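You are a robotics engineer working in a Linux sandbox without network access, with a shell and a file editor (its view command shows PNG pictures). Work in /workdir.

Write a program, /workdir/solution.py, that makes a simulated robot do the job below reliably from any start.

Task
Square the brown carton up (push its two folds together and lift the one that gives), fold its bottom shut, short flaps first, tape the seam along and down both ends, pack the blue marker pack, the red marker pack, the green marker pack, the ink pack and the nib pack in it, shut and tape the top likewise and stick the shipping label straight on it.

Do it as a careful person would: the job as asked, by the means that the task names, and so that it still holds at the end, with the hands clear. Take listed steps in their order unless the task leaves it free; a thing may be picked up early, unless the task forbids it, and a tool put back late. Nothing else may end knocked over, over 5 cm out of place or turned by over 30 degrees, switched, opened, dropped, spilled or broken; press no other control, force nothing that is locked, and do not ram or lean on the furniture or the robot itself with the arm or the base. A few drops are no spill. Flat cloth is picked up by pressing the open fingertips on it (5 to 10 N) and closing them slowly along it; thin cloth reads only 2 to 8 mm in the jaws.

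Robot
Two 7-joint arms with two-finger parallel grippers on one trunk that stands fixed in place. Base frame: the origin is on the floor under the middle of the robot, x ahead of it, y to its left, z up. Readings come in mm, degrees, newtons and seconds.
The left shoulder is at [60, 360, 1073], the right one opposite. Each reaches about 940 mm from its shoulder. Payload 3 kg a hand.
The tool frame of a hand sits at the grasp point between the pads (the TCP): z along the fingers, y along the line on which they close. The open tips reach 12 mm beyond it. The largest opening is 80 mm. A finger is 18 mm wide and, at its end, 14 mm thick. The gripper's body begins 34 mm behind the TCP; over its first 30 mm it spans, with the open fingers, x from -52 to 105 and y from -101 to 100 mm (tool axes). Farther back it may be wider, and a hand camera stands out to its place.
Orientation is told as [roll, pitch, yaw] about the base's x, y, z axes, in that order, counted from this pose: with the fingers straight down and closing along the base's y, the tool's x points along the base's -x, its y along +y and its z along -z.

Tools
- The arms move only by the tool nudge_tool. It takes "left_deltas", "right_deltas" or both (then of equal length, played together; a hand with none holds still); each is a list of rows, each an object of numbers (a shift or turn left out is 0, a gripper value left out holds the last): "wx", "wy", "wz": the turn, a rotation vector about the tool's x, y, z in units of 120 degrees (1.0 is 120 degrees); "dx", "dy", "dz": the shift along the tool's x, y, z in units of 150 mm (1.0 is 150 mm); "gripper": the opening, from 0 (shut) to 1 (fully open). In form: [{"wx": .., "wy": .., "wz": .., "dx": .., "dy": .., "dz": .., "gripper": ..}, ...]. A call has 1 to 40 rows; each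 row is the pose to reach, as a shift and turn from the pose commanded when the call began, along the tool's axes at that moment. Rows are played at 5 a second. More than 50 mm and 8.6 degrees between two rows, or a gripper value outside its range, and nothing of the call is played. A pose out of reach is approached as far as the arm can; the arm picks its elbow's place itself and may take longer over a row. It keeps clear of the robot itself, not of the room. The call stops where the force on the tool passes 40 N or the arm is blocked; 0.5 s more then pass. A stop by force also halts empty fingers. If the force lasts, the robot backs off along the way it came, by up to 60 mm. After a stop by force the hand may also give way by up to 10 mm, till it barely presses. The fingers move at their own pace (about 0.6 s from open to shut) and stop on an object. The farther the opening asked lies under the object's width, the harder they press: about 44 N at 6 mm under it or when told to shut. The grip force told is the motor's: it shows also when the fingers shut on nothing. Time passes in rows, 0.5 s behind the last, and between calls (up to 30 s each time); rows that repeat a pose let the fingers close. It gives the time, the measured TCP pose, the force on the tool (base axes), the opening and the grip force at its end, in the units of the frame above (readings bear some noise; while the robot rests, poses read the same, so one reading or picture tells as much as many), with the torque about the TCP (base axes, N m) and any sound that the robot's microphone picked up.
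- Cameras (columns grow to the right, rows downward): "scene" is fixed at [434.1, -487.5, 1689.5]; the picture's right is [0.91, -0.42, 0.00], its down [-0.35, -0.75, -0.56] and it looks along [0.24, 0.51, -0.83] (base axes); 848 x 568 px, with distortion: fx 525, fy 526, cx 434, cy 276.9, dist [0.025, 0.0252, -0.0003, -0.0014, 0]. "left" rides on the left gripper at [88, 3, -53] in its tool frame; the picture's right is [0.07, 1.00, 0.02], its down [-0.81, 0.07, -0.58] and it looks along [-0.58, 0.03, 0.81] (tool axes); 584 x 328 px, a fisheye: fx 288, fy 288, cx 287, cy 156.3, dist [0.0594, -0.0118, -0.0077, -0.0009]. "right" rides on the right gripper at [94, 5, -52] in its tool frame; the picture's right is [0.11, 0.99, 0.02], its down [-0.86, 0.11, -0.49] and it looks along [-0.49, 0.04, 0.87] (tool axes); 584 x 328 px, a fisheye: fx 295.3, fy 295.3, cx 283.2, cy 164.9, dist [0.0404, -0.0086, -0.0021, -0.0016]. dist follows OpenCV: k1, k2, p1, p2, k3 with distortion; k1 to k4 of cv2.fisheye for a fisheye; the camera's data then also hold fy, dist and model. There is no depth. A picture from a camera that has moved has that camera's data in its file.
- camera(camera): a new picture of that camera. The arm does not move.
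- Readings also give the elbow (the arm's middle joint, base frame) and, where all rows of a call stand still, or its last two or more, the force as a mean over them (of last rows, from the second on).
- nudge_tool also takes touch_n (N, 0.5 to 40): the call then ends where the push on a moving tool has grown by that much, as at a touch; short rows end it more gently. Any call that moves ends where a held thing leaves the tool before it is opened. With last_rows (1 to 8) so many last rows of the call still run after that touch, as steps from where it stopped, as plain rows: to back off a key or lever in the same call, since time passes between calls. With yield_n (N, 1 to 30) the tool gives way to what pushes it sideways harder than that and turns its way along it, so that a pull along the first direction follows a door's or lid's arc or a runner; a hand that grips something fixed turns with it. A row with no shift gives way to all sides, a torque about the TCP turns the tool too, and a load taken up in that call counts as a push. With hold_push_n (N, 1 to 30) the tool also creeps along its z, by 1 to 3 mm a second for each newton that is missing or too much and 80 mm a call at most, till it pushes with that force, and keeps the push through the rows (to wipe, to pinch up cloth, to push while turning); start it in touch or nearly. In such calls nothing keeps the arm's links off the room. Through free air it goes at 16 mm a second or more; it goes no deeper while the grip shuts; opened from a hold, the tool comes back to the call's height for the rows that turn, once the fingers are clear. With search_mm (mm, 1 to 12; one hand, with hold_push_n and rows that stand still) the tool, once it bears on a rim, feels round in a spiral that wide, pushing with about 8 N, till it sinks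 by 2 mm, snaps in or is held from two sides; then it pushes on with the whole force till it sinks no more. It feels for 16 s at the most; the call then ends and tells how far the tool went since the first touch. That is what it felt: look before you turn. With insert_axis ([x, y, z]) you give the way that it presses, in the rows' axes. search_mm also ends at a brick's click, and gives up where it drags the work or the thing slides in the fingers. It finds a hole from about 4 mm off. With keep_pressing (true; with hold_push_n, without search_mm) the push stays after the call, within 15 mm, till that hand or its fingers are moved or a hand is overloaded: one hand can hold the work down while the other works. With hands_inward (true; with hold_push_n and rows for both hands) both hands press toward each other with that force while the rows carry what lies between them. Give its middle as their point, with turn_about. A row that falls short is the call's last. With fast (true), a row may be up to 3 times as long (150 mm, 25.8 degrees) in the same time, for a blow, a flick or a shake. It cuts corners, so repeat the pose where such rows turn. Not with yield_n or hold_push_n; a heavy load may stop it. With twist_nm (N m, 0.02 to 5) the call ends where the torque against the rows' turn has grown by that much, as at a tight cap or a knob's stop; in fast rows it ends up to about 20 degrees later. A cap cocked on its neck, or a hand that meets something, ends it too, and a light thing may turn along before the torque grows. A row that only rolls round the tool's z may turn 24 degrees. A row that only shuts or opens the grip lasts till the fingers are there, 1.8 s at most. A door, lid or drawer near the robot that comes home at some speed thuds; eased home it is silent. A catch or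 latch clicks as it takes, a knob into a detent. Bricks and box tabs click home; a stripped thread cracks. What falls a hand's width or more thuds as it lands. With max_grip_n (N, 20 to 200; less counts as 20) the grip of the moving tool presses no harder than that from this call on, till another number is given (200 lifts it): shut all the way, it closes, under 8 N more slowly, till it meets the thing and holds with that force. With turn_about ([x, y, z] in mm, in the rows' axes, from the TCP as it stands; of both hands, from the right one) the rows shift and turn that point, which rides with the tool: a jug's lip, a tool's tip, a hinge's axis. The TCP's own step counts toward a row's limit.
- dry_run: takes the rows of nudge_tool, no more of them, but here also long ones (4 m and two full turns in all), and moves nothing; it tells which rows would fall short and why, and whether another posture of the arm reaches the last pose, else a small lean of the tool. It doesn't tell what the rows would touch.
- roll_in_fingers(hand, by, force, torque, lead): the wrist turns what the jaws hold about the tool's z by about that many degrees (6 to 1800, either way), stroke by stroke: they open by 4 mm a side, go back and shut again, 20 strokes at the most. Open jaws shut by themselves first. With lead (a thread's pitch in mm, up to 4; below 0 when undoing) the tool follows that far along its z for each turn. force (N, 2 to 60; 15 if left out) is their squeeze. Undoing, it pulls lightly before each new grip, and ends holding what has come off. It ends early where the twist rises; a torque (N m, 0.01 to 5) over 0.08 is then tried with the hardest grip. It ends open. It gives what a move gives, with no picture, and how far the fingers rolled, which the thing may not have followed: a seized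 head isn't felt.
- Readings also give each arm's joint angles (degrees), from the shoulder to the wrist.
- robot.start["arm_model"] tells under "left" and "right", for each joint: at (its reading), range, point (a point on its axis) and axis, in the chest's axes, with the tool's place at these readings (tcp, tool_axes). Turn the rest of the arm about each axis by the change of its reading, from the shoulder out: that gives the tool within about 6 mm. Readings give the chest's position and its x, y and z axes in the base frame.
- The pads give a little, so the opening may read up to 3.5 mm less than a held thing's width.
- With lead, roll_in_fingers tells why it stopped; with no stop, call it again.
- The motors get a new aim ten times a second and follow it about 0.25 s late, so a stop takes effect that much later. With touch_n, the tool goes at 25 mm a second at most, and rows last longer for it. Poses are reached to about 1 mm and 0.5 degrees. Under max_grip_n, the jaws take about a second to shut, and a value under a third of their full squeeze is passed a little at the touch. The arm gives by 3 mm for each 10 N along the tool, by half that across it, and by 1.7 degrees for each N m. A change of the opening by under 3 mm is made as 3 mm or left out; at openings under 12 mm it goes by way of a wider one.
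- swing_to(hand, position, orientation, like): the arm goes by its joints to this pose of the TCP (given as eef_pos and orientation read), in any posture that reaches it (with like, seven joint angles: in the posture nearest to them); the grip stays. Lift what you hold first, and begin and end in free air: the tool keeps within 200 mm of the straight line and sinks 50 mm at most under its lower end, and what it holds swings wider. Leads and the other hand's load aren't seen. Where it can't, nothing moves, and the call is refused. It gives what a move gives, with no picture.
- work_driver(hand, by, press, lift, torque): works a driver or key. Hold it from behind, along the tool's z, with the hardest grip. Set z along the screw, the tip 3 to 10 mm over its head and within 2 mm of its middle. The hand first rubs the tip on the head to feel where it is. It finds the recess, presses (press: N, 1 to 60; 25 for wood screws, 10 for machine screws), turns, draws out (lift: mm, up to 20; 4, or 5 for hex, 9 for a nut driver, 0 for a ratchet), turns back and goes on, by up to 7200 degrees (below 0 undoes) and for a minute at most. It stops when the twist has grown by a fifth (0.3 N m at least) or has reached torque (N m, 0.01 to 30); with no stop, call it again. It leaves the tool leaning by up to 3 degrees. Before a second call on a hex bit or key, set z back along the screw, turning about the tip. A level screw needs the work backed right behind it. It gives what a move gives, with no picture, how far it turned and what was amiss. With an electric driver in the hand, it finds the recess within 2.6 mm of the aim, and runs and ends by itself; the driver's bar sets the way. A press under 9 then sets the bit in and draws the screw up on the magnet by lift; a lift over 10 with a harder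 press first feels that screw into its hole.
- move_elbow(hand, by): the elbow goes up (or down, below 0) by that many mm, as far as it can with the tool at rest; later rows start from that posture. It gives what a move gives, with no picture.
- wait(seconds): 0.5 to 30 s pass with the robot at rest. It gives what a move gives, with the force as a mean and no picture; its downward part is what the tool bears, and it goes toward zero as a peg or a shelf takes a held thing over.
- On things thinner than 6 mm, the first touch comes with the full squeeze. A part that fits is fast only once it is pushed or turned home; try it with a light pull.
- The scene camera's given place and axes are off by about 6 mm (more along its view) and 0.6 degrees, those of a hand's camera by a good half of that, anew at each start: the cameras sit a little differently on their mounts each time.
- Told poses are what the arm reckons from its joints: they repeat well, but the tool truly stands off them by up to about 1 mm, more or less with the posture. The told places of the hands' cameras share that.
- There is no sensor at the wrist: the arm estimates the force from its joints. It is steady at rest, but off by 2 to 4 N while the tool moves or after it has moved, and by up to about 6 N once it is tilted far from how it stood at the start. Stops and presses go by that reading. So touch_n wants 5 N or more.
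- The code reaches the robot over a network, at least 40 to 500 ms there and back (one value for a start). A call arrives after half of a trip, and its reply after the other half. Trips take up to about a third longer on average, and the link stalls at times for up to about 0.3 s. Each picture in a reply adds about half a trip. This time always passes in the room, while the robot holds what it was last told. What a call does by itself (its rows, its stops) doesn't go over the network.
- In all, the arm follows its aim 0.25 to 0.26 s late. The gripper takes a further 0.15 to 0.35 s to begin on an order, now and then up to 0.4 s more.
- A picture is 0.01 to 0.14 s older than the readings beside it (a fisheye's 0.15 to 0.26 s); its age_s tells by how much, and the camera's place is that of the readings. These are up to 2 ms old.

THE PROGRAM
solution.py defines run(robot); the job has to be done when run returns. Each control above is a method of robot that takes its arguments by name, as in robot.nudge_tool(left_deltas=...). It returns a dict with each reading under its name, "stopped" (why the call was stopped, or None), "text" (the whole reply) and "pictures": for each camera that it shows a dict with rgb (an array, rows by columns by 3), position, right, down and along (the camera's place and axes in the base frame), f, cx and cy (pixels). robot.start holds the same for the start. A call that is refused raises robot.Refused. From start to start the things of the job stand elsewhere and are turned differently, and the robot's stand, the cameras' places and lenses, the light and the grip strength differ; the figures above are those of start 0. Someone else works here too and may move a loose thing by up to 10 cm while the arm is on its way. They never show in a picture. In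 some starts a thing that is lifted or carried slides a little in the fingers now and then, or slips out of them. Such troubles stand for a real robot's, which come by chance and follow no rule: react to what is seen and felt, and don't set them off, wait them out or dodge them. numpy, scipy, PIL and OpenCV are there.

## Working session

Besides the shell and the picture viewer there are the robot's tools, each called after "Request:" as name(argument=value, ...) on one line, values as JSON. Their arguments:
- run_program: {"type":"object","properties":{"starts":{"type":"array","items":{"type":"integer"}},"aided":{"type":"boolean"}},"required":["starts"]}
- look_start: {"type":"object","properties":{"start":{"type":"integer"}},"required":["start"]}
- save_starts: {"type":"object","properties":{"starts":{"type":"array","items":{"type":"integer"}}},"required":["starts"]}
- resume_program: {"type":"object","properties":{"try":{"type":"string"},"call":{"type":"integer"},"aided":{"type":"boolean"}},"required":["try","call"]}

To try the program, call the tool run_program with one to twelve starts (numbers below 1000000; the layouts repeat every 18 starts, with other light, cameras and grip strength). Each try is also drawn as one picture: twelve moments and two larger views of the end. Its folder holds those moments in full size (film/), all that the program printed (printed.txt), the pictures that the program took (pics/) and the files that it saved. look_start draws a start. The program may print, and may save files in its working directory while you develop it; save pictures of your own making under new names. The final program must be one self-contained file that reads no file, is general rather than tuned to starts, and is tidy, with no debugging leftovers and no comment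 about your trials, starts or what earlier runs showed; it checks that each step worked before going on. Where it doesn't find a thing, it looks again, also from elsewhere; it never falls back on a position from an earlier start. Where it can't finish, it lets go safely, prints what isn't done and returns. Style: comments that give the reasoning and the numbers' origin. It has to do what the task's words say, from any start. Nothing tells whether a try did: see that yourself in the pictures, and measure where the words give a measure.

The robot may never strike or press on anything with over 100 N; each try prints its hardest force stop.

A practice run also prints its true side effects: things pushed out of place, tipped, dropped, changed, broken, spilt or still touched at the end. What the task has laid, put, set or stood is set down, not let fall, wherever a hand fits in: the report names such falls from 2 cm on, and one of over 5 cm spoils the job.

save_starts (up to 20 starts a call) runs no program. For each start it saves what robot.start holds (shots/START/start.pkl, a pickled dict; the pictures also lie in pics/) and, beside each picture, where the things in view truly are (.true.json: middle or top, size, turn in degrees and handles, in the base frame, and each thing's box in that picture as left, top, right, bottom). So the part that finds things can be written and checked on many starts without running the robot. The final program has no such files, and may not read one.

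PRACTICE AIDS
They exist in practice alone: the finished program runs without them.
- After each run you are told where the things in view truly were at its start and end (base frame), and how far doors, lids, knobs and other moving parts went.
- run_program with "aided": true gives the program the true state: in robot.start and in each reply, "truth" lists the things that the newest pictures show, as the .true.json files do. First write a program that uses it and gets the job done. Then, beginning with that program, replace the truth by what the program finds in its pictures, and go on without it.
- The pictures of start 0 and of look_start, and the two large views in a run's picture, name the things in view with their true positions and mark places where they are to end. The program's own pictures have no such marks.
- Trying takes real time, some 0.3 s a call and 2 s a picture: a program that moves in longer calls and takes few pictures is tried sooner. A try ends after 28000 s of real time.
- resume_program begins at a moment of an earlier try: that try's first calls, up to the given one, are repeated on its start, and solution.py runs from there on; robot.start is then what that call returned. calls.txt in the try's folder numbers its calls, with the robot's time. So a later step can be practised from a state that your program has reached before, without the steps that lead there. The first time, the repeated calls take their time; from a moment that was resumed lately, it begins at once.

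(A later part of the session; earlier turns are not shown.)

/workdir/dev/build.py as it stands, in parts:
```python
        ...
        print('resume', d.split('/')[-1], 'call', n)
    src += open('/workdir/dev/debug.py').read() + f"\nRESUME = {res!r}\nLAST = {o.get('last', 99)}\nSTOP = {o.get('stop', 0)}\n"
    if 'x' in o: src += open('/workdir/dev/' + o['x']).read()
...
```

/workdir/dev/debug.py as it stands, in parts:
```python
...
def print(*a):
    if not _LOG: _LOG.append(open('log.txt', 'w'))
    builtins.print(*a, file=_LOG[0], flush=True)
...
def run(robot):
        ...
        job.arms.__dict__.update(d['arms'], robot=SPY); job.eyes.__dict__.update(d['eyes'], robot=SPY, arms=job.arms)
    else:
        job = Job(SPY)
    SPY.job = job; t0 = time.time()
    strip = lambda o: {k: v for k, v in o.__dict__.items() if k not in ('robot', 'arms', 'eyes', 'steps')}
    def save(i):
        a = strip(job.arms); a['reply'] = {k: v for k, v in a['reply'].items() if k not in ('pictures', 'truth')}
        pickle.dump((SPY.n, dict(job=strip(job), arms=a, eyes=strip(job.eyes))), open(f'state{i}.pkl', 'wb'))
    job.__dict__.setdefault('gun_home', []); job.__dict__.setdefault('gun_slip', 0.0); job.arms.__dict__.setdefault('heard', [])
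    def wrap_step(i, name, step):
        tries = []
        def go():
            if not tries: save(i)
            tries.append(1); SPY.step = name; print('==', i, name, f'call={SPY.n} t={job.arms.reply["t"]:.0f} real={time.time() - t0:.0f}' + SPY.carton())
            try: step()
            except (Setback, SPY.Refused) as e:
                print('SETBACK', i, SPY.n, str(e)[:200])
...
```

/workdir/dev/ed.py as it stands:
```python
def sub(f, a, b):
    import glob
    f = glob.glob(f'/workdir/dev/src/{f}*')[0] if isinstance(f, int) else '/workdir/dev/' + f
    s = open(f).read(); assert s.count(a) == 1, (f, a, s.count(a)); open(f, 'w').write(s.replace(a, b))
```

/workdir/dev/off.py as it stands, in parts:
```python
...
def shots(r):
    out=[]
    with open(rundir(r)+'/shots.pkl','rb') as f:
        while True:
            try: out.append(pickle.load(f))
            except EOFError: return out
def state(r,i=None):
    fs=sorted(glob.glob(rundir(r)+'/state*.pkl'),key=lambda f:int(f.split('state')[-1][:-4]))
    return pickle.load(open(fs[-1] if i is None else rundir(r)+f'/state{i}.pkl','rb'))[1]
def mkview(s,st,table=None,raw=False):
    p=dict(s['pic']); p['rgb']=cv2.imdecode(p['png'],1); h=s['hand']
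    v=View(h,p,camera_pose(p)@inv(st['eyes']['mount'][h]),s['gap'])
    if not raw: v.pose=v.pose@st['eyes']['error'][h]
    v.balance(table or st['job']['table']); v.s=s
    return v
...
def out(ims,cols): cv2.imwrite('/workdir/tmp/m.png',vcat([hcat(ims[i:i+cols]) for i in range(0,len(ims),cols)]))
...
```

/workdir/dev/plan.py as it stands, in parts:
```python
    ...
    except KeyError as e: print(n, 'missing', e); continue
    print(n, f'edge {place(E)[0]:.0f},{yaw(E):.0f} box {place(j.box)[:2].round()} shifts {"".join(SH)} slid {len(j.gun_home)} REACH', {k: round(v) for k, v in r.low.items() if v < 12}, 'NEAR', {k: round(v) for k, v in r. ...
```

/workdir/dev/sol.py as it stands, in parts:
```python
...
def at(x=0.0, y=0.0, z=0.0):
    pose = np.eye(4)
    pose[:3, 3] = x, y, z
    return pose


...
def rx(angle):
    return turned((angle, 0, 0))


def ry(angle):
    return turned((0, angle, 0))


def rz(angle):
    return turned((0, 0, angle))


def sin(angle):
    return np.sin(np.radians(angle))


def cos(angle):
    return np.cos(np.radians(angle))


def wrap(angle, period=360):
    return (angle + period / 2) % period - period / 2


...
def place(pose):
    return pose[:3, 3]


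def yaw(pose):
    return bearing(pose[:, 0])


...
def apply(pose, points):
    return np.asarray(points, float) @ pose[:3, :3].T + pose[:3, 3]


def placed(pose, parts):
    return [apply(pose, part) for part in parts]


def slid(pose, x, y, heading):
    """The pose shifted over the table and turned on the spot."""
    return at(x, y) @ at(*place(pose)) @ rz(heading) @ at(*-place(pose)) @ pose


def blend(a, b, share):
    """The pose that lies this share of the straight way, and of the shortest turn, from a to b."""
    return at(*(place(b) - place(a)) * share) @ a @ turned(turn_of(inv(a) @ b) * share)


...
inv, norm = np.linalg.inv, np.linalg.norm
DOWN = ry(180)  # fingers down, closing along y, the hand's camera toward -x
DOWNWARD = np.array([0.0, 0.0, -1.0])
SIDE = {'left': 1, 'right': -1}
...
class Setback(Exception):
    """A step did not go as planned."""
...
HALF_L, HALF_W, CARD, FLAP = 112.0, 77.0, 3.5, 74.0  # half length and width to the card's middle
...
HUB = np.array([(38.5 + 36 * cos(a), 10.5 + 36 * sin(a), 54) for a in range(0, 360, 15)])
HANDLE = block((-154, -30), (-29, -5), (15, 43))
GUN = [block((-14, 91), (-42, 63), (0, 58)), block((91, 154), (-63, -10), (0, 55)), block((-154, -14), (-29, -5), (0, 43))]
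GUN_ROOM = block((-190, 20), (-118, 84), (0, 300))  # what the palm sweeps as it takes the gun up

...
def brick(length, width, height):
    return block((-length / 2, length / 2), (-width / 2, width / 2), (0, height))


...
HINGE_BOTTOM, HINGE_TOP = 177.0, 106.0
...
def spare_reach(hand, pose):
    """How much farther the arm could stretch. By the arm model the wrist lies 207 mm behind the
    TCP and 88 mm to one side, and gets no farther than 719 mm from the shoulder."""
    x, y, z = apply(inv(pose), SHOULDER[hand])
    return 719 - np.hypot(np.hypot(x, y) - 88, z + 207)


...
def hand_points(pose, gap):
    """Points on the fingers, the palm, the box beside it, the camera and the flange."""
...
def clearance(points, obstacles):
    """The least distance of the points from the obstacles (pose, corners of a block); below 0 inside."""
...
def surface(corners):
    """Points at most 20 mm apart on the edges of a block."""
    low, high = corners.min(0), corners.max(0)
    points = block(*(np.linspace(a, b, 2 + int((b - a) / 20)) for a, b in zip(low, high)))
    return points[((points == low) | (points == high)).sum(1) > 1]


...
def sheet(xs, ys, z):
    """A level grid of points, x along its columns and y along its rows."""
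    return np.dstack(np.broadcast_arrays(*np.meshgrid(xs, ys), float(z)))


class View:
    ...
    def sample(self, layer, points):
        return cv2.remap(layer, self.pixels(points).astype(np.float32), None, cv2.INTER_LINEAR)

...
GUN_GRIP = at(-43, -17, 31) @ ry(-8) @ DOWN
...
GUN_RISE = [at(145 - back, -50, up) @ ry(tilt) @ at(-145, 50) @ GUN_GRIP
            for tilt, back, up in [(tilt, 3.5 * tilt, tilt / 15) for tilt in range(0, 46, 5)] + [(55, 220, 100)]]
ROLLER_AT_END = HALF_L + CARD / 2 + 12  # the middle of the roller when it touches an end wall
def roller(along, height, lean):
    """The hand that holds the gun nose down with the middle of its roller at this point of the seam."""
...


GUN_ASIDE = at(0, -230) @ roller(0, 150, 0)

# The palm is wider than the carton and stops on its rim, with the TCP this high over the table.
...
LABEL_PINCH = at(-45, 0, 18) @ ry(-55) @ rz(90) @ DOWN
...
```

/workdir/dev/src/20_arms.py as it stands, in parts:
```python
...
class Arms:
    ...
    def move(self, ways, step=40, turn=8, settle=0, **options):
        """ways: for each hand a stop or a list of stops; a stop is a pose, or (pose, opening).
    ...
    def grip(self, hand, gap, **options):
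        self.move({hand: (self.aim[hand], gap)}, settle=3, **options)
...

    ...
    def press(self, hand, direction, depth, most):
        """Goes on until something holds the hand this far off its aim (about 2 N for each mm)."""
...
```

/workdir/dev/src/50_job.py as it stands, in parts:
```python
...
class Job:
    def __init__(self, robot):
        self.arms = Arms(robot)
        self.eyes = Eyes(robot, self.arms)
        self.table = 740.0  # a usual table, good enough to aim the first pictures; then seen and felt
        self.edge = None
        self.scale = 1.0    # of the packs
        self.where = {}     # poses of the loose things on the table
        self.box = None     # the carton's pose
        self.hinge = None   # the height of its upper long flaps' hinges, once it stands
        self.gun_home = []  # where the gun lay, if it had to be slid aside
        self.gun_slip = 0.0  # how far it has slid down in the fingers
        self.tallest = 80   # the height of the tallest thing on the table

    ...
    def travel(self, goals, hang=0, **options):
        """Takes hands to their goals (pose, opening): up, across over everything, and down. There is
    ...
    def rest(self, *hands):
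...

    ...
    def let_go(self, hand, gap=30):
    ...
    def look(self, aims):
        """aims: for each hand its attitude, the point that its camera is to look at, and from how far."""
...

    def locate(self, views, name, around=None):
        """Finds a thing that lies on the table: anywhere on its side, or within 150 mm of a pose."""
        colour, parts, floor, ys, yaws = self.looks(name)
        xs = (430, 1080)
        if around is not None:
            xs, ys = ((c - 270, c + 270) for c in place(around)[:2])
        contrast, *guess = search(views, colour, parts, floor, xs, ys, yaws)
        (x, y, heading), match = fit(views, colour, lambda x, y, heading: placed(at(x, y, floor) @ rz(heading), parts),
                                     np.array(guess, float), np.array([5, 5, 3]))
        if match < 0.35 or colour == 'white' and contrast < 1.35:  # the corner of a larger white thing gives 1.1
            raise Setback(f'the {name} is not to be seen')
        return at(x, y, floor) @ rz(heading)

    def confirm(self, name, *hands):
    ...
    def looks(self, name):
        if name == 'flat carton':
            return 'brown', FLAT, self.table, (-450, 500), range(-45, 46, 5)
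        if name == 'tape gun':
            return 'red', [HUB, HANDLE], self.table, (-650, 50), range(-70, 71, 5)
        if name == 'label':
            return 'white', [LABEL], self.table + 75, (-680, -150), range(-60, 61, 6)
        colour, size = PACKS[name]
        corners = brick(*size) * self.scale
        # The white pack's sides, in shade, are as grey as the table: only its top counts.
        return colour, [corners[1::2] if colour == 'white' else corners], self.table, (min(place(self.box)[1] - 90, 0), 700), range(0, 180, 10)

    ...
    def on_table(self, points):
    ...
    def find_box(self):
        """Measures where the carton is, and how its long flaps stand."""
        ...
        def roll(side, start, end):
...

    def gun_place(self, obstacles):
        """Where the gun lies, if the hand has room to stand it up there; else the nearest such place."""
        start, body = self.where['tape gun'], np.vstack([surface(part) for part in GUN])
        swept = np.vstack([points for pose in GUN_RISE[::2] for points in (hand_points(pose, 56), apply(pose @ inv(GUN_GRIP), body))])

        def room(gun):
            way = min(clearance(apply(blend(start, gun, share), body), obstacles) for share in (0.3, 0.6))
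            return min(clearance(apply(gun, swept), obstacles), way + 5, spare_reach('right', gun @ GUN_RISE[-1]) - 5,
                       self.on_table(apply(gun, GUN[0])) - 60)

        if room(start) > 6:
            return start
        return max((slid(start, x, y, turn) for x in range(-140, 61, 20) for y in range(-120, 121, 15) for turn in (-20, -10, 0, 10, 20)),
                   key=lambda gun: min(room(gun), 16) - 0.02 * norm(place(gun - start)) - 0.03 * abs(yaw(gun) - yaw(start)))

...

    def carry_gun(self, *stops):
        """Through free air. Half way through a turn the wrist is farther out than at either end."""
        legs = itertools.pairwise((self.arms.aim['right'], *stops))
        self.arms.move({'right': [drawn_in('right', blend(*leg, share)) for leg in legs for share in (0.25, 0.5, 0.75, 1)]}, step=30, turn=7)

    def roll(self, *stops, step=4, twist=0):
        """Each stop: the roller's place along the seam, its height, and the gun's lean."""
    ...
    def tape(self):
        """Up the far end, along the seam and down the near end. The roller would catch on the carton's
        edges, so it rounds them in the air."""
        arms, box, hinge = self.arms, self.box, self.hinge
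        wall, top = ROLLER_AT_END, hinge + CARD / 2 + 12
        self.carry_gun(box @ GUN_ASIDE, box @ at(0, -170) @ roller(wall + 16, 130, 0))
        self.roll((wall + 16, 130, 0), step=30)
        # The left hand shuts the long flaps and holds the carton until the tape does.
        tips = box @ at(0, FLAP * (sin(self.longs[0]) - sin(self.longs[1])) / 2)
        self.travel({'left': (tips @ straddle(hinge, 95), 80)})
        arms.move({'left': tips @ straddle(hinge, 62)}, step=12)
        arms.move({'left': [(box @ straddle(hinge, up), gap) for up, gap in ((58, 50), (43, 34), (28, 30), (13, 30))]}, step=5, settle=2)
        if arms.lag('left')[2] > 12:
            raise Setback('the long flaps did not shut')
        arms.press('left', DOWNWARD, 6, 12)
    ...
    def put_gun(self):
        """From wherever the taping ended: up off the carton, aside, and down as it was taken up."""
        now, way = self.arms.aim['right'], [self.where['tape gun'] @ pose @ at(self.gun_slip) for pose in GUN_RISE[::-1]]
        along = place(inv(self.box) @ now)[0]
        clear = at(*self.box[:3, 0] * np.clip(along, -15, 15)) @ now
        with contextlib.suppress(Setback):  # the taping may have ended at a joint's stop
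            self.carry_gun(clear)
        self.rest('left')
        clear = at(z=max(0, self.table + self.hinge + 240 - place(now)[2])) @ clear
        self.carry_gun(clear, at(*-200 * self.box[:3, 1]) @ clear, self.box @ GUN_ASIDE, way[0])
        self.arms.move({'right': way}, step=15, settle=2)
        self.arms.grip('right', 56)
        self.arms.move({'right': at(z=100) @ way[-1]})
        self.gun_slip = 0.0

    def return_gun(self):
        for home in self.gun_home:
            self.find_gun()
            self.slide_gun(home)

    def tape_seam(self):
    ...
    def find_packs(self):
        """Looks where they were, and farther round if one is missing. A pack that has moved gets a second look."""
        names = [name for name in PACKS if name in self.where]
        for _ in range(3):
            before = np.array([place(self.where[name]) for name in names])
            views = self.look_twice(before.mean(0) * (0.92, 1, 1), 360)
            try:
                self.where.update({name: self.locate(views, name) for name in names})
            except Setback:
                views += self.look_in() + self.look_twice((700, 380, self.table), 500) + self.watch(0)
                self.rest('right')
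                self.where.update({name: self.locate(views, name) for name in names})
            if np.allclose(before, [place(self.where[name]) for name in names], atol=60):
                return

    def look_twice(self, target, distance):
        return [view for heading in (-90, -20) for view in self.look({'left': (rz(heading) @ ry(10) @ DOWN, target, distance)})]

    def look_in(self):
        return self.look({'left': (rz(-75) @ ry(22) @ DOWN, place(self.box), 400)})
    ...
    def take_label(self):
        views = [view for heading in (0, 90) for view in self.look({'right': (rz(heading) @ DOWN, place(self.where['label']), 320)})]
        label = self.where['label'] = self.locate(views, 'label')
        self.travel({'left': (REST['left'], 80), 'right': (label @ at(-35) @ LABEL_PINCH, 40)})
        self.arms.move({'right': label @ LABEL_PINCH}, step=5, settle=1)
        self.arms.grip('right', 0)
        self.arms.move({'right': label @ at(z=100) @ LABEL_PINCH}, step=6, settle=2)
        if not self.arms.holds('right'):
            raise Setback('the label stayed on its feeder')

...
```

```bash
cd /workdir/dev; cat ../runs/086*/log.txt | cut -c1-170; python3 build.py from=84.130:20 stop=1
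```

```text
== 4 folding the long bottom flaps call=93 t=174 real=0 c=[565,-76,868],-90,90 lb=55 lw=89 rb=56 rw=89
  box: [644,-78,-90] moved [1,4,0] [-1,1] m0.95 err [1.9,1.7,-1.3,-0.2] lb=55 lw=89 rb=56 rw=89 
(25, 68, 50) Rlag [-0.1,0.0,0.0] g79.9  l: u=-115 a=54 r: u=106 a=56
(25, 54, 30) Rlag [0.3,-0.1,0.1] g79.9  l: u=-116 a=54 r: u=106 a=63
(25, 41, 8) Rlag [2.2,0.1,1.2] g79.9  l: u=-119 a=54 r: u=102 a=82
(18, 41, 6) Rlag [2.0,0.6,3.7] g79.2  l: u=-120 a=55 r: u=101 a=82
(10, 47, 4) Rlag [0.6,0.3,3.4] g79.7  l: u=-121 a=72 r: u=99 a=83
(0, 53, 1) Rlag [-0.5,-0.1,1.9] g79.9  l: u=-117 a=89 r: u=104 a=89
== end call=127 t=240 real=53 lab[419,90,74,83,0,74,75] c=[574,-71,868],-90,90 bb=32 fb=41 lb=87 lw=89 rb=86 rw=89
resume 084_start130 call 597
```

```bash
cd /workdir/dev; python3 - <<'E'
from ed import sub
sub(40, "[(25, 68, 50), (25, 54, 30), (25, 41, 8), (18, 41, 6), (10, 47, 4), (0, 53, 1)]", "[(25, 68, 50), (25, 56, 30), (25, 41, 8), (18, 43, 6), (10, 49, 4), (0, 54, 1)]")
sub(50, "shift = -4 if self.hinge == HINGE_BOTTOM else 0  # until it is taped, the carton leans by 2 degrees", "shift = -8 if self.hinge == HINGE_BOTTOM else 0  # the empty tube gives way by that much")
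E
python3 build.py from=84.130:20 stop=1
```

```text
resume 084_start130 call 597
```

Request:
resume_program(try="084_start130", call=597, aided=true)

```text
start 130: the program ran to its end; ended at 1402 s after 54 calls; force stops 0; side effects: marker pack was let fall 3 cm into its place; picture: runs/087_start130/film.png
truly, at the start (base frame, mm): brown carton middle [697.0, 52.0, 742.0], turned -89.0 degrees; marker pack middle [607.0, 320.0, 751.0], turned -87.0 degrees; brown carton inside top [652.0, 51.0, 818.0], turned -89.0 degrees; marker pack middle [704.0, 295.0, 751.0], turned -83.0 degrees; marker pack middle [810.0, 298.0, 751.0], turned -82.0 degrees; ink pack middle [891.0, 334.0, 760.0], turned -71.0 degrees; nib pack middle [883.0, 190.0, 760.0], turned -96.0 degrees; shipping label middle [764.0, -461.0, 815.0], turned -95.0 degrees; brown carton back bottom flap middle [611.0, -100.0, 751.0], turned to 0.0 degrees (shut 90.0, open 0.0); brown carton back wall middle [700.0, -98.0, 751.0], turned to 178.0 degrees (shut 90.0, open 0.0); red tape gun middle [710.0, -317.0, 769.0], turned 1.0 degrees; brown carton back top flap middle [789.0, -96.0, 751.0], turned to 0.0 degrees (shut 90.0, open 0.0); brown carton front bottom flap middle [608.0, 50.0, 742.0], turned to 0.0 degrees (shut 90.0, open 0.0); brown carton left bottom flap middle [611.0, 85.0, 748.0], turned to 0.0 degrees (shut 90.0, open 0.0); brown carton left wall middle [696.0, 87.0, 748.0], turned to 2.0 degrees (shut 90.0, open 0.0); brown carton front top flap middle [786.0, 53.0, 742.0], turned to 0.0 degrees (shut 90.0, open 0.0)
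truly, at the end (base frame, mm): brown carton middle [657.0, -133.0, 792.0], turned 165.0 degrees; shipping label middle [673.0, -93.0, 845.0], turned -105.0 degrees; red tape gun middle [711.0, -317.0, 769.0], turned 1.0 degrees; brown carton front top flap middle [667.0, -96.0, 843.0], turned to 90.2 degrees (shut 90.0, open 0.0)
truly, parts that move: brown carton back bottom flap turns from 90 (shut) to 0 (open) degrees: 0 at the start, -2.4 to 90.2 on the way, 90 at the end; brown carton back wall turns from 90 (shut) to 0 (open) degrees: 178 at the start, 45 to 178 on the way, 90.1 at the end; brown carton back top flap turns from 90 (shut) to 0 (open) degrees: 0 at the start, -104.8 to 90.3 on the way, 90.2 at the end; brown carton front bottom flap turns from 90 (shut) to 0 (open) degrees: 0 at the start, -1 to 90 on the way, 90 at the end; brown carton left bottom flap turns from 90 (shut) to 0 (open) degrees: 0 at the start, 0 to 109.3 on the way, 89.7 at the end; brown carton left wall turns from 90 (shut) to 0 (open) degrees: 2 at the start, 2 to 135 on the way, 89.9 at the end; brown carton front top flap turns from 90 (shut) to 0 (open) degrees: 0 at the start, -101.4 to 90.3 on the way, 90.2 at the end; brown carton left top flap turns from 90 (shut) to 0 (open) degrees: 0 at the start, -5.8 to 102.8 on the way, 89.9 at the end
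```

```bash
cd /workdir/dev; cat > L.sh <<'E'
#!/bin/bash
r=${1%%.*}; s=${1##*.}
grep -E 'take_label|lay_label' /workdir/runs/$(printf %03d $r)_start$s/trace.txt | grep -vE 'cam |look:|travel' | sed -E 's/ T\[[^]]*\] q\[[^]]*\]//g; s/ c=.* lab/ lab/; s/ c=[^!]*//; s/_label:[0-9]*<[a-z_]*:[0-9]*//; s/ L\[.*g[0-9.]* R/ R/; s/stops so far.*//' | cut -c1-150
E
chmod +x L.sh; ./L.sh 87.130; tail -3 ../runs/087*/log.txt | cut -c1-120
```

```text
613 take R[719,-457,93] e[-2.5,0.8,0.1] F[-12,-2,0] g40.6 lab[193,-366,76,10,0,75,76]
614 take R[719,-457,93] e[0.1,0.2,-0.3] F[-8,-3,1] g0.4 lab[195,-365,87,11,1,75,98]
615 take R[719,-457,193] e[0.2,0.1,0.2] F[-4,-1,0] g0.4 lab[183,-369,159,11,47,119,198]
619 lay R[625,-80,129] e[0.1,0.1,0.2] F[-3,-1,1] g0.4 lab[7,-35,120,0,3,104,135]
620 lay R[625,-80,129] e[0.1,0.1,0.2] F[-3,-1,1] g6.6 lab[6,-34,119,0,4,105,133]
621 lay R[606,-75,151] e[0.6,-0.0,0.3] F[-4,-1,-1] g6.2 lab[-8,-35,126,-1,25,105,147]
622 lay R[606,-75,151] e[0.2,0.3,-0.2] F[-4,0,-1] g0.4 lab[-7,-35,127,-1,21,105,149]
623 lay R[625,-80,126] e[-1.2,2.7,7.3] F[-11,1,16] g0.4 lab[14,-32,118,-1,0,105,131]
624 lay R[625,-80,126] e[-0.5,2.7,8.1] F[-4,0,1] g6.2 lab[13,-32,117,-1,0,105,130]
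625 lay R[606,-75,151] e[-0.1,0.5,0.1] F[-3,-1,-1] g6.2 lab[10,-34,105,0,0,105,105]
626 lay R[606,-75,151] e[-0.1,0.5,-0.0] F[-3,-1,-1] g0.0 lab[10,-34,105,0,0,105,105]
== 21 pressing the label down call=626 t=1354 real=75 c=[657,-133,792],165,90 bb=90 bt=90 bw=90 fb=90 ft=90 lt=90 rt=90 
== 22 taking the hands away call=648 t=1396 real=105 c=[657,-133,792],165,90 bt=90 bw=90 ft=90 lt=90 rt=90 rw=90
== end call=651 t=1402 real=107 lab[10,-34,105,0,0,105,105] c=[657,-133,792],165,90 ft=90
```

```bash
cd /workdir/dev; python3 - <<'E'
from ed import sub
sub(50, '''(label @ at(-35) @ LABEL_PINCH, 40)})
        self.arms.move({'right': label @ LABEL_PINCH}, step=5, settle=1)
''', '''(label @ at(-35, 0, -14) @ LABEL_PINCH, 26)})
        # The lower finger first lifts the label's edge, which would dig into the shutting pad.
        self.arms.move({'right': [label @ at(z=-14) @ LABEL_PINCH, label @ LABEL_PINCH]}, step=4, settle=1)
''')
sub(50, '''        for _ in range(4):
            arms.grip('right', 6)
            arms.move({'right': way[-1] @ at(z=-30)}, step=3)
''', '''        for depth in (2.5, 4, 5, 6):
            arms.press('right', DOWNWARD, depth, 20)
            arms.grip('right', 6)
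            arms.move({'right': way[-1] @ at(z=-30)}, step=3)
''')
sub(50, "            arms.move({'right': at(z=-3) @ way[-1]}, step=3, settle=2)\n", "            arms.move({'right': way[-1]}, step=3, settle=2)\n")
sub(50, "(7, 28, 7), (6, 5, 12))]", "(5, 28, 7), (2, 5, 12))]")
E
python3 build.py from=84.130:20 stop=1
```

```text
resume 084_start130 call 597
```

Request:
resume_program(try="084_start130", call=597, aided=true)

```text
start 130: the program ran to its end; ended at 1396 s after 52 calls; force stops 0; side effects: none; picture: runs/088_start130/film.png
truly, at the start (base frame, mm): brown carton middle [697.0, 52.0, 742.0], turned -89.0 degrees; marker pack middle [607.0, 320.0, 751.0], turned -87.0 degrees; brown carton inside top [652.0, 51.0, 818.0], turned -89.0 degrees; marker pack middle [704.0, 295.0, 751.0], turned -83.0 degrees; marker pack middle [810.0, 298.0, 751.0], turned -82.0 degrees; ink pack middle [891.0, 334.0, 760.0], turned -71.0 degrees; nib pack middle [883.0, 190.0, 760.0], turned -96.0 degrees; shipping label middle [764.0, -461.0, 815.0], turned -95.0 degrees; brown carton back bottom flap middle [611.0, -100.0, 751.0], turned to 0.0 degrees (shut 90.0, open 0.0); brown carton back wall middle [700.0, -98.0, 751.0], turned to 178.0 degrees (shut 90.0, open 0.0); red tape gun middle [710.0, -317.0, 769.0], turned 1.0 degrees; brown carton back top flap middle [789.0, -96.0, 751.0], turned to 0.0 degrees (shut 90.0, open 0.0); brown carton front bottom flap middle [608.0, 50.0, 742.0], turned to 0.0 degrees (shut 90.0, open 0.0); brown carton left bottom flap middle [611.0, 85.0, 748.0], turned to 0.0 degrees (shut 90.0, open 0.0); brown carton left wall middle [696.0, 87.0, 748.0], turned to 2.0 degrees (shut 90.0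, open 0.0); brown carton front top flap middle [786.0, 53.0, 742.0], turned to 0.0 degrees (shut 90.0, open 0.0)
truly, at the end (base frame, mm): brown carton middle [650.0, -132.0, 792.0], turned 164.0 degrees; shipping label middle [660.0, -90.0, 845.0], turned -106.0 degrees; red tape gun middle [711.0, -317.0, 769.0], turned 1.0 degrees; brown carton front top flap middle [661.0, -95.0, 843.0], turned to 90.2 degrees (shut 90.0, open 0.0)
truly, parts that move: brown carton back bottom flap turns from 90 (shut) to 0 (open) degrees: 0 at the start, 0 to 0 on the way, 0 at the end; brown carton back wall turns from 90 (shut) to 0 (open) degrees: 178 at the start, 90.1 to 178 on the way, 90.1 at the end; brown carton back top flap turns from 90 (shut) to 0 (open) degrees: 0 at the start, 0 to 90.3 on the way, 90.2 at the end; brown carton front bottom flap turns from 90 (shut) to 0 (open) degrees: 0 at the start, 0 to 0 on the way, 0 at the end; brown carton left bottom flap turns from 90 (shut) to 0 (open) degrees: 0 at the start, 0 to 0 on the way, 0 at the end; brown carton left wall turns from 90 (shut) to 0 (open) degrees: 2 at the start, 2 to 89.9 on the way, 89.9 at the end; brown carton front top flap turns from 90 (shut) to 0 (open) degrees: 0 at the start, 0 to 90.2 on the way, 90.2 at the end; brown carton right top flap turns from 90 (shut) to 0 (open) degrees: 90 at the start, 89.9 to 90 on the way, 89.9 at the end
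```

```bash
cd /workdir/dev; ./L.sh 88.130; tail -1 ../runs/088*/log.txt | cut -c1-120
```

```text
613 take R[720,-458,93] e[0.5,-0.2,-0.2] F[-4,-2,0] g26.1 lab[198,-363,81,11,0,75,86]
614 take R[720,-458,93] e[0.3,-0.2,-0.3] F[-4,-2,-1] g0.4 lab[201,-364,86,11,0,75,98]
615 take R[720,-458,193] e[-0.0,-0.2,-0.1] F[-5,-1,-1] g0.4 lab[187,-366,158,11,47,118,198]
619 lay R[621,-79,129] e[0.3,-0.3,-0.3] F[-4,-1,0] g0.4 lab[4,-33,120,0,2,105,135]
620 lay R[621,-79,126] e[0.3,-0.1,0.9] F[-4,-1,4] g0.4 lab[4,-33,119,0,0,104,133]
621 lay R[621,-79,125] e[0.1,-0.0,2.4] F[-5,-2,8] g0.4 lab[4,-33,119,0,0,104,133]
622 lay R[621,-79,125] e[0.0,-0.1,2.5] F[-4,-1,1] g6.6 lab[3,-34,118,0,0,105,131]
623 lay R[601,-73,151] e[0.1,-0.2,-0.0] F[-3,0,0] g6.6 lab[-2,-34,105,0,0,105,105]
624 lay R[601,-73,151] e[0.1,-0.2,-0.0] F[-3,0,0] g0.0 lab[-2,-34,105,0,0,105,105]
== end call=649 t=1396 real=103 lab[-2,-34,105,0,0,105,105] c=[650,-132,792],164,90 ft=90
```

```bash
cd /workdir/dev
python3 - <<'E'
from off import *
st=state('84.135',6); S={s['n']:s for s in shots('84.135')}; tb=st['job']['table']
ims=[]
for n,G in ((173,at(876,-339,tb)@rz(173)),(177,at(876,-339,tb)@rz(173)),(154,at(739,-280,tb)@rz(2.4))):
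    v=mkview(S[n],st); g=apply(G,sheet(np.arange(-180,180,.6),np.arange(90,-90,-.6),54))
    im=np.clip(v.sample(v.rgb,g)[...,::-1]*70,0,255).astype(np.uint8).copy()
    for x in range(-150,151,50): cv2.line(im,(int((x+180)/.6),0),(int((x+180)/.6),300),(0,255,255),1)
    for y in (-50,0,50): cv2.line(im,(0,int((90-y)/.6)),(600,int((90-y)/.6)),(0,255,255),1)
    ims.append(im)
out(ims,1)
E
```

```text
(no output)
```

View /workdir/tmp/m.png

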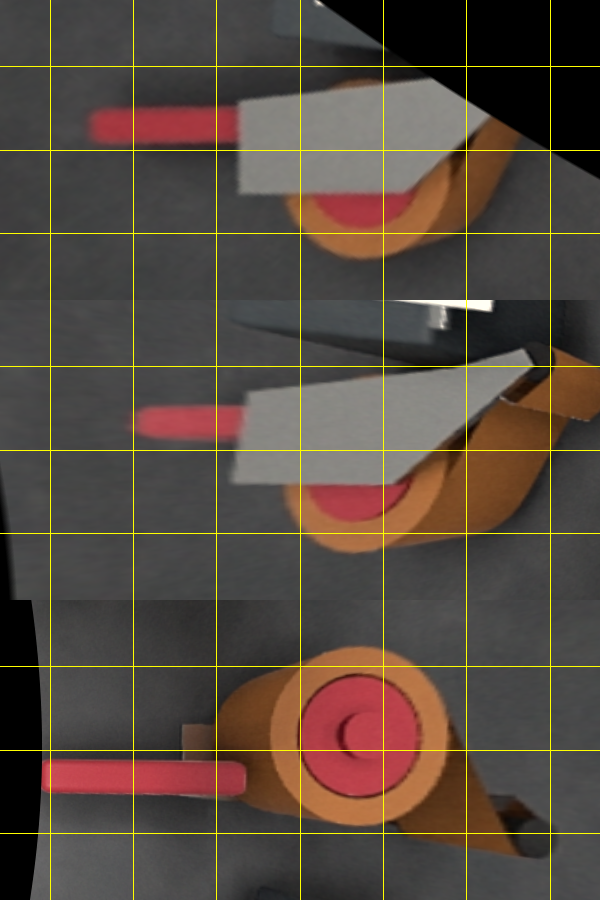

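```bash
cd /workdir/dev; python3 - <<'E'
from ed import sub
sub(15, '''GUN_ROOM =''', '''OVERTURNED = at(z=58) @ rx(180)  # on its other side; a steel plate then hides most of the hub
GUN_ROOM =''')
sub(40, '''GUN_ASIDE = at(0, -230) @ roller(0, 150, 0)
''', '''# The way to the carton's far end. The gun keeps a slant, so that a slip leaves it on its proper side.
GUN_WAY = [at(0, aside) @ roller(along, 115, 0) @ ry(-18) for along, aside in ((0, -280), (ROLLER_AT_END + 20, -220))]


def gun_hold(gun, point, higher=0, heading=0):
    """The upright hand at this point of a gun that lies on either side."""
    return at(*apply(gun, point)) @ at(z=higher) @ rz(yaw(gun) + heading) @ DOWN


def hanging_way(gun, heading=0):
    """Held at the very end of its handle, the gun swivels under the palm as that is raised round the nose."""
    return [gun_hold(gun, (150 - 280 * cos(tilt), -17, 29), 280 * sin(tilt), heading) for tilt in range(0, 71, 10)]

''')
sub(50, '''    def locate(self, views, name, around=None):
        """Finds a thing that lies on the table: anywhere on its side, or within 150 mm of a pose."""
        colour, parts, floor, ys, yaws = self.looks(name)
''', '''    def look_twice(self, hand, target, distance):
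        return [self.look({hand: (rz(heading * SIDE[hand]) @ ry(10) @ DOWN, target, distance)})[0] for heading in (-90, -20)]

    def locate(self, views, name, around=None):
        """Finds a thing that lies on the table: anywhere on its side, or within 150 mm of a pose."""
        match, pose = self.best_match(views, name, around)
        if name == 'tape gun' and match < 0.8:
            other, overturned = self.best_match(views, 'overturned gun', around)
            if other > match:
                match, pose = other, overturned @ OVERTURNED
        if match < 0.35:
            raise Setback(f'the {name} is not to be seen')
        return pose

    def best_match(self, views, name, around):
        colour, parts, floor, ys, yaws = self.looks(name)
''')
sub(50, '''        if match < 0.35 or colour == 'white' and contrast < 1.35:  # the corner of a larger white thing gives 1.1
            raise Setback(f'the {name} is not to be seen')
        return at(x, y, floor) @ rz(heading)
''', '''        if colour == 'white' and contrast < 1.35:  # the corner of a larger white thing gives 1.1
            match = 0
        return match, at(x, y, floor) @ rz(heading)
''')
sub(50, '''            return 'red', [HUB, HANDLE], self.table, (-650, 50), range(-70, 71, 5)
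''', '''            return 'red', [HUB, HANDLE], self.table, (-750, 100), range(-180, 180, 5)
        if name == 'overturned gun':
            return 'red', placed(OVERTURNED, [HUB[HUB[:, 1] > 22] - (0, 0, 50), HANDLE]), *self.looks('tape gun')[2:]
''')
sub(50, '''
    def look_twice(self, target, distance):
        return [view for heading in (-90, -20) for view in self.look({'left': (rz(heading) @ ry(10) @ DOWN, target, distance)})]
''', '')
sub(50, "self.look_twice(before.mean(0)", "self.look_twice('left', before.mean(0)")
sub(50, "self.look_twice((700, 380", "self.look_twice('left', (700, 380")
sub(50, '''        views = [view for heading in (0, 90) for view in self.look({'right': (rz(heading) @ DOWN, place(self.where['label']), 320)})]
        label = self.where['label'] = self.locate(views, 'label')
''', '''        label = self.where['label'] = self.locate(self.look_twice('right', place(self.where['label']), 320), 'label')
''')
s=open('src/50_job.py').read()
a=s.index('    def gun_place('); b=s.index('    def carry_gun(')
s=s[:a]+'''    def gun_place(self, obstacles, way=lambda gun: [gun @ pose for pose in GUN_RISE]):
        """Where the gun lies, if the hand has room to take it up that way there; else the nearest such place."""
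        start, body = self.where['tape gun'], np.vstack([surface(part) for part in GUN])
        poses = [inv(start) @ pose for pose in way(start)]
        swept = np.vstack([body, body - (150, 0, 0)] + [hand_points(pose, 56) for pose in poses[::2]])

        def room(gun):
            between = min(clearance(apply(blend(start, gun, share), body), obstacles) for share in (0.3, 0.6))
            return min(clearance(apply(gun, swept), obstacles), between + 5, self.on_table(apply(gun, GUN[0])) - 60,
                       *(spare_reach('right', gun @ poses[end]) - 5 for end in (0, -1)))

        if room(start) > 6:
            return start
        return max((slid(start, x, y, turn) for x in range(-280, 61, 20) for y in range(-120, 121, 15) for turn in (-20, -10, 0, 10, 20)),
                   key=lambda gun: min(room(gun), 16) - 0.02 * norm(place(gun - start)) - 0.03 * abs(yaw(inv(start) @ gun)))

    def around_gun(self):
        return self.obstacles('tape gun') + [(self.box, brick(2 * HALF_L, 2 * HALF_W + 10, self.tallest))]

    def grip_gun(self, grip):
        self.travel({'right': (at(z=50) @ grip, 56)})
        self.arms.move({'right': grip}, step=10, settle=1)
        if not 16 < self.arms.grip('right', 0) < 34:
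            self.let_go('right', 56)
            raise Setback('the fingers missed the tape gun')
        if self.gun_home is None:
            self.gun_home = self.where['tape gun']

    def slide_gun(self, goal):
        """By the handle, or else by the roller. Only the fingertips hold it, which keeps the palm
        higher than the label's feeder."""
        start, obstacles = self.where['tape gun'], self.around_gun()
        heading = wrap(yaw(start) - 45, 180) + 45 - yaw(start)  # of two ways round, the better for the last joint
        holds = [[gun_hold(gun, point, higher, heading) for gun in (start, goal)]
                 for point, higher in (((-50, -17, 29), 18), ((-130, -17, 29), 18), ((145, -50, 29), 22))]
        grip, end = max(holds, key=lambda hold: min(min(spare_reach('right', pose), clearance(hand_points(pose, 56), obstacles), 2) for pose in hold))
        self.grip_gun(grip)
        self.arms.move({'right': end}, step=8, turn=3, settle=1)
        self.let_go('right', 56)
        self.where['tape gun'] = goal

    def find_gun(self):
        self.rest('left')
        for _ in range(3):
            before = self.where['tape gun']
            views = self.look_twice('right', place(before) * (0.92, 1, 1), 400)
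            try:
                gun = self.locate(views, 'tape gun')
            except Setback:
                gun = self.locate(views + self.look_twice('right', (850, -200, self.table), 500), 'tape gun')
            self.where['tape gun'] = gun
            if norm(place(gun - before)) < 60:
                break
        return gun

    def clear_gun(self, **way):
        """Gets the gun to where it can be taken up."""
        goal = self.gun_place(self.around_gun(), **way)
        if goal is not self.where['tape gun']:
            self.slide_gun(goal)
            self.find_gun()
        return self.where['tape gun']

    def right_gun(self):
        """Hangs a fallen gun from the fingers and lays it down nose outward. An overturned one hangs
        nose inward and is swung through under the hand."""
        gun = self.clear_gun(way=hanging_way)
        goal, overturned = self.gun_home @ at(-80), gun[2, 2] < 0
        turn = wrap(yaw(goal) + 180 * overturned - yaw(gun) + 20) - 20
        heading = 180 * (turn > 100)  # keeps the last joint within its range
        up, down = hanging_way(gun, heading), hanging_way(goal, heading + 180 * overturned)[::-1]
        self.grip_gun(up[0])
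        self.arms.move({'right': up}, step=15)
        shift = place(down[0] - up[-1])[:2]
        self.carry_gun(*(at(z=110) @ slid(up[-1], *shift * share, turn * share) for share in np.linspace(0, 1, 5)))
        leans = np.array((55, 55, 50, 40, 30, 20, 10, 0)) * overturned
        down = [at(*place(pose)) @ rz(yaw(goal)) @ ry(-lean) @ rz(-yaw(goal)) @ at(*-place(pose)) @ pose for pose, lean in zip(down, leans)]
        self.carry_gun(at(z=30) @ down[0])
        self.arms.move({'right': down + [self.gun_home @ inv(goal) @ down[-1]]}, step=12, settle=1)
        self.let_go('right', 56)
        self.where['tape gun'] = self.gun_home

    def fetch_gun(self):
        """Finds the gun, and sees to it that it lies on its proper side with the handle toward the robot."""
        for _ in range(3):
            gun = self.find_gun()
            if gun[2, 2] > 0 and abs(yaw(gun)) < 45:
                return
            self.right_gun()
        raise Setback('the tape gun does not lie as it should')

    def take_gun(self):
        self.find_box()
        self.fetch_gun()
        gun = self.clear_gun()
        self.grip_gun(gun @ GUN_GRIP)
        self.gun_slip = 0.0
        self.arms.move({'right': [gun @ pose for pose in GUN_RISE]}, step=30, settle=1)

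'''+s[b:]
open('src/50_job.py','w').write(s)
sub(50, "self.gun_home = []  # where the gun lay, if it had to be slid aside", "self.gun_home = None  # where the gun lay when it was first taken")
sub(50, '''        self.carry_gun(box @ GUN_ASIDE, box @ at(0, -170) @ roller(wall + 16, 130, 0))
        self.roll((wall + 16, 130, 0), step=30)''', '''        self.carry_gun(*(box @ pose for pose in GUN_WAY))
        self.roll((wall + 16, 130, 0), step=30)''')
sub(50, "self.box @ GUN_ASIDE, way[0])", "self.box @ GUN_WAY[0], way[0])")
sub(50, '''        self.arms.move({'right': at(z=100) @ way[-1]})
        self.gun_slip = 0.0
''', '''        self.arms.move({'right': at(z=100) @ way[-1]})
''')
sub(50, '''        for home in self.gun_home:
            self.find_gun()
            self.slide_gun(home)
''', '''        self.fetch_gun()
        off = inv(self.gun_home) @ self.where['tape gun']
        if norm(place(off)) > 20 or abs(yaw(off)) > 8:
            self.slide_gun(self.gun_home)
''')
sub('debug.py', "job.__dict__.setdefault('gun_home', []);", "job.gun_home = (job.gun_home or [None])[0] if isinstance(job.gun_home, list) else job.gun_home;")
sub('plan.py', "slid {len(j.gun_home)}", "")
E
python3 build.py from=84.135:6 last=7 stop=1; python3 -c "
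from sol import *
print(apply(GUN_WAY[0]@inv(GUN_GRIP),(141,-50,29)), place(GUN_WAY[0]))"; python3 smoke.py | tail -12
```

```text
resume 084_start135 call 134
[   0.5        -336.95701393  123.88756701] [  33.5 -282.   299.5]
== end call=219 t=0 real=2
```

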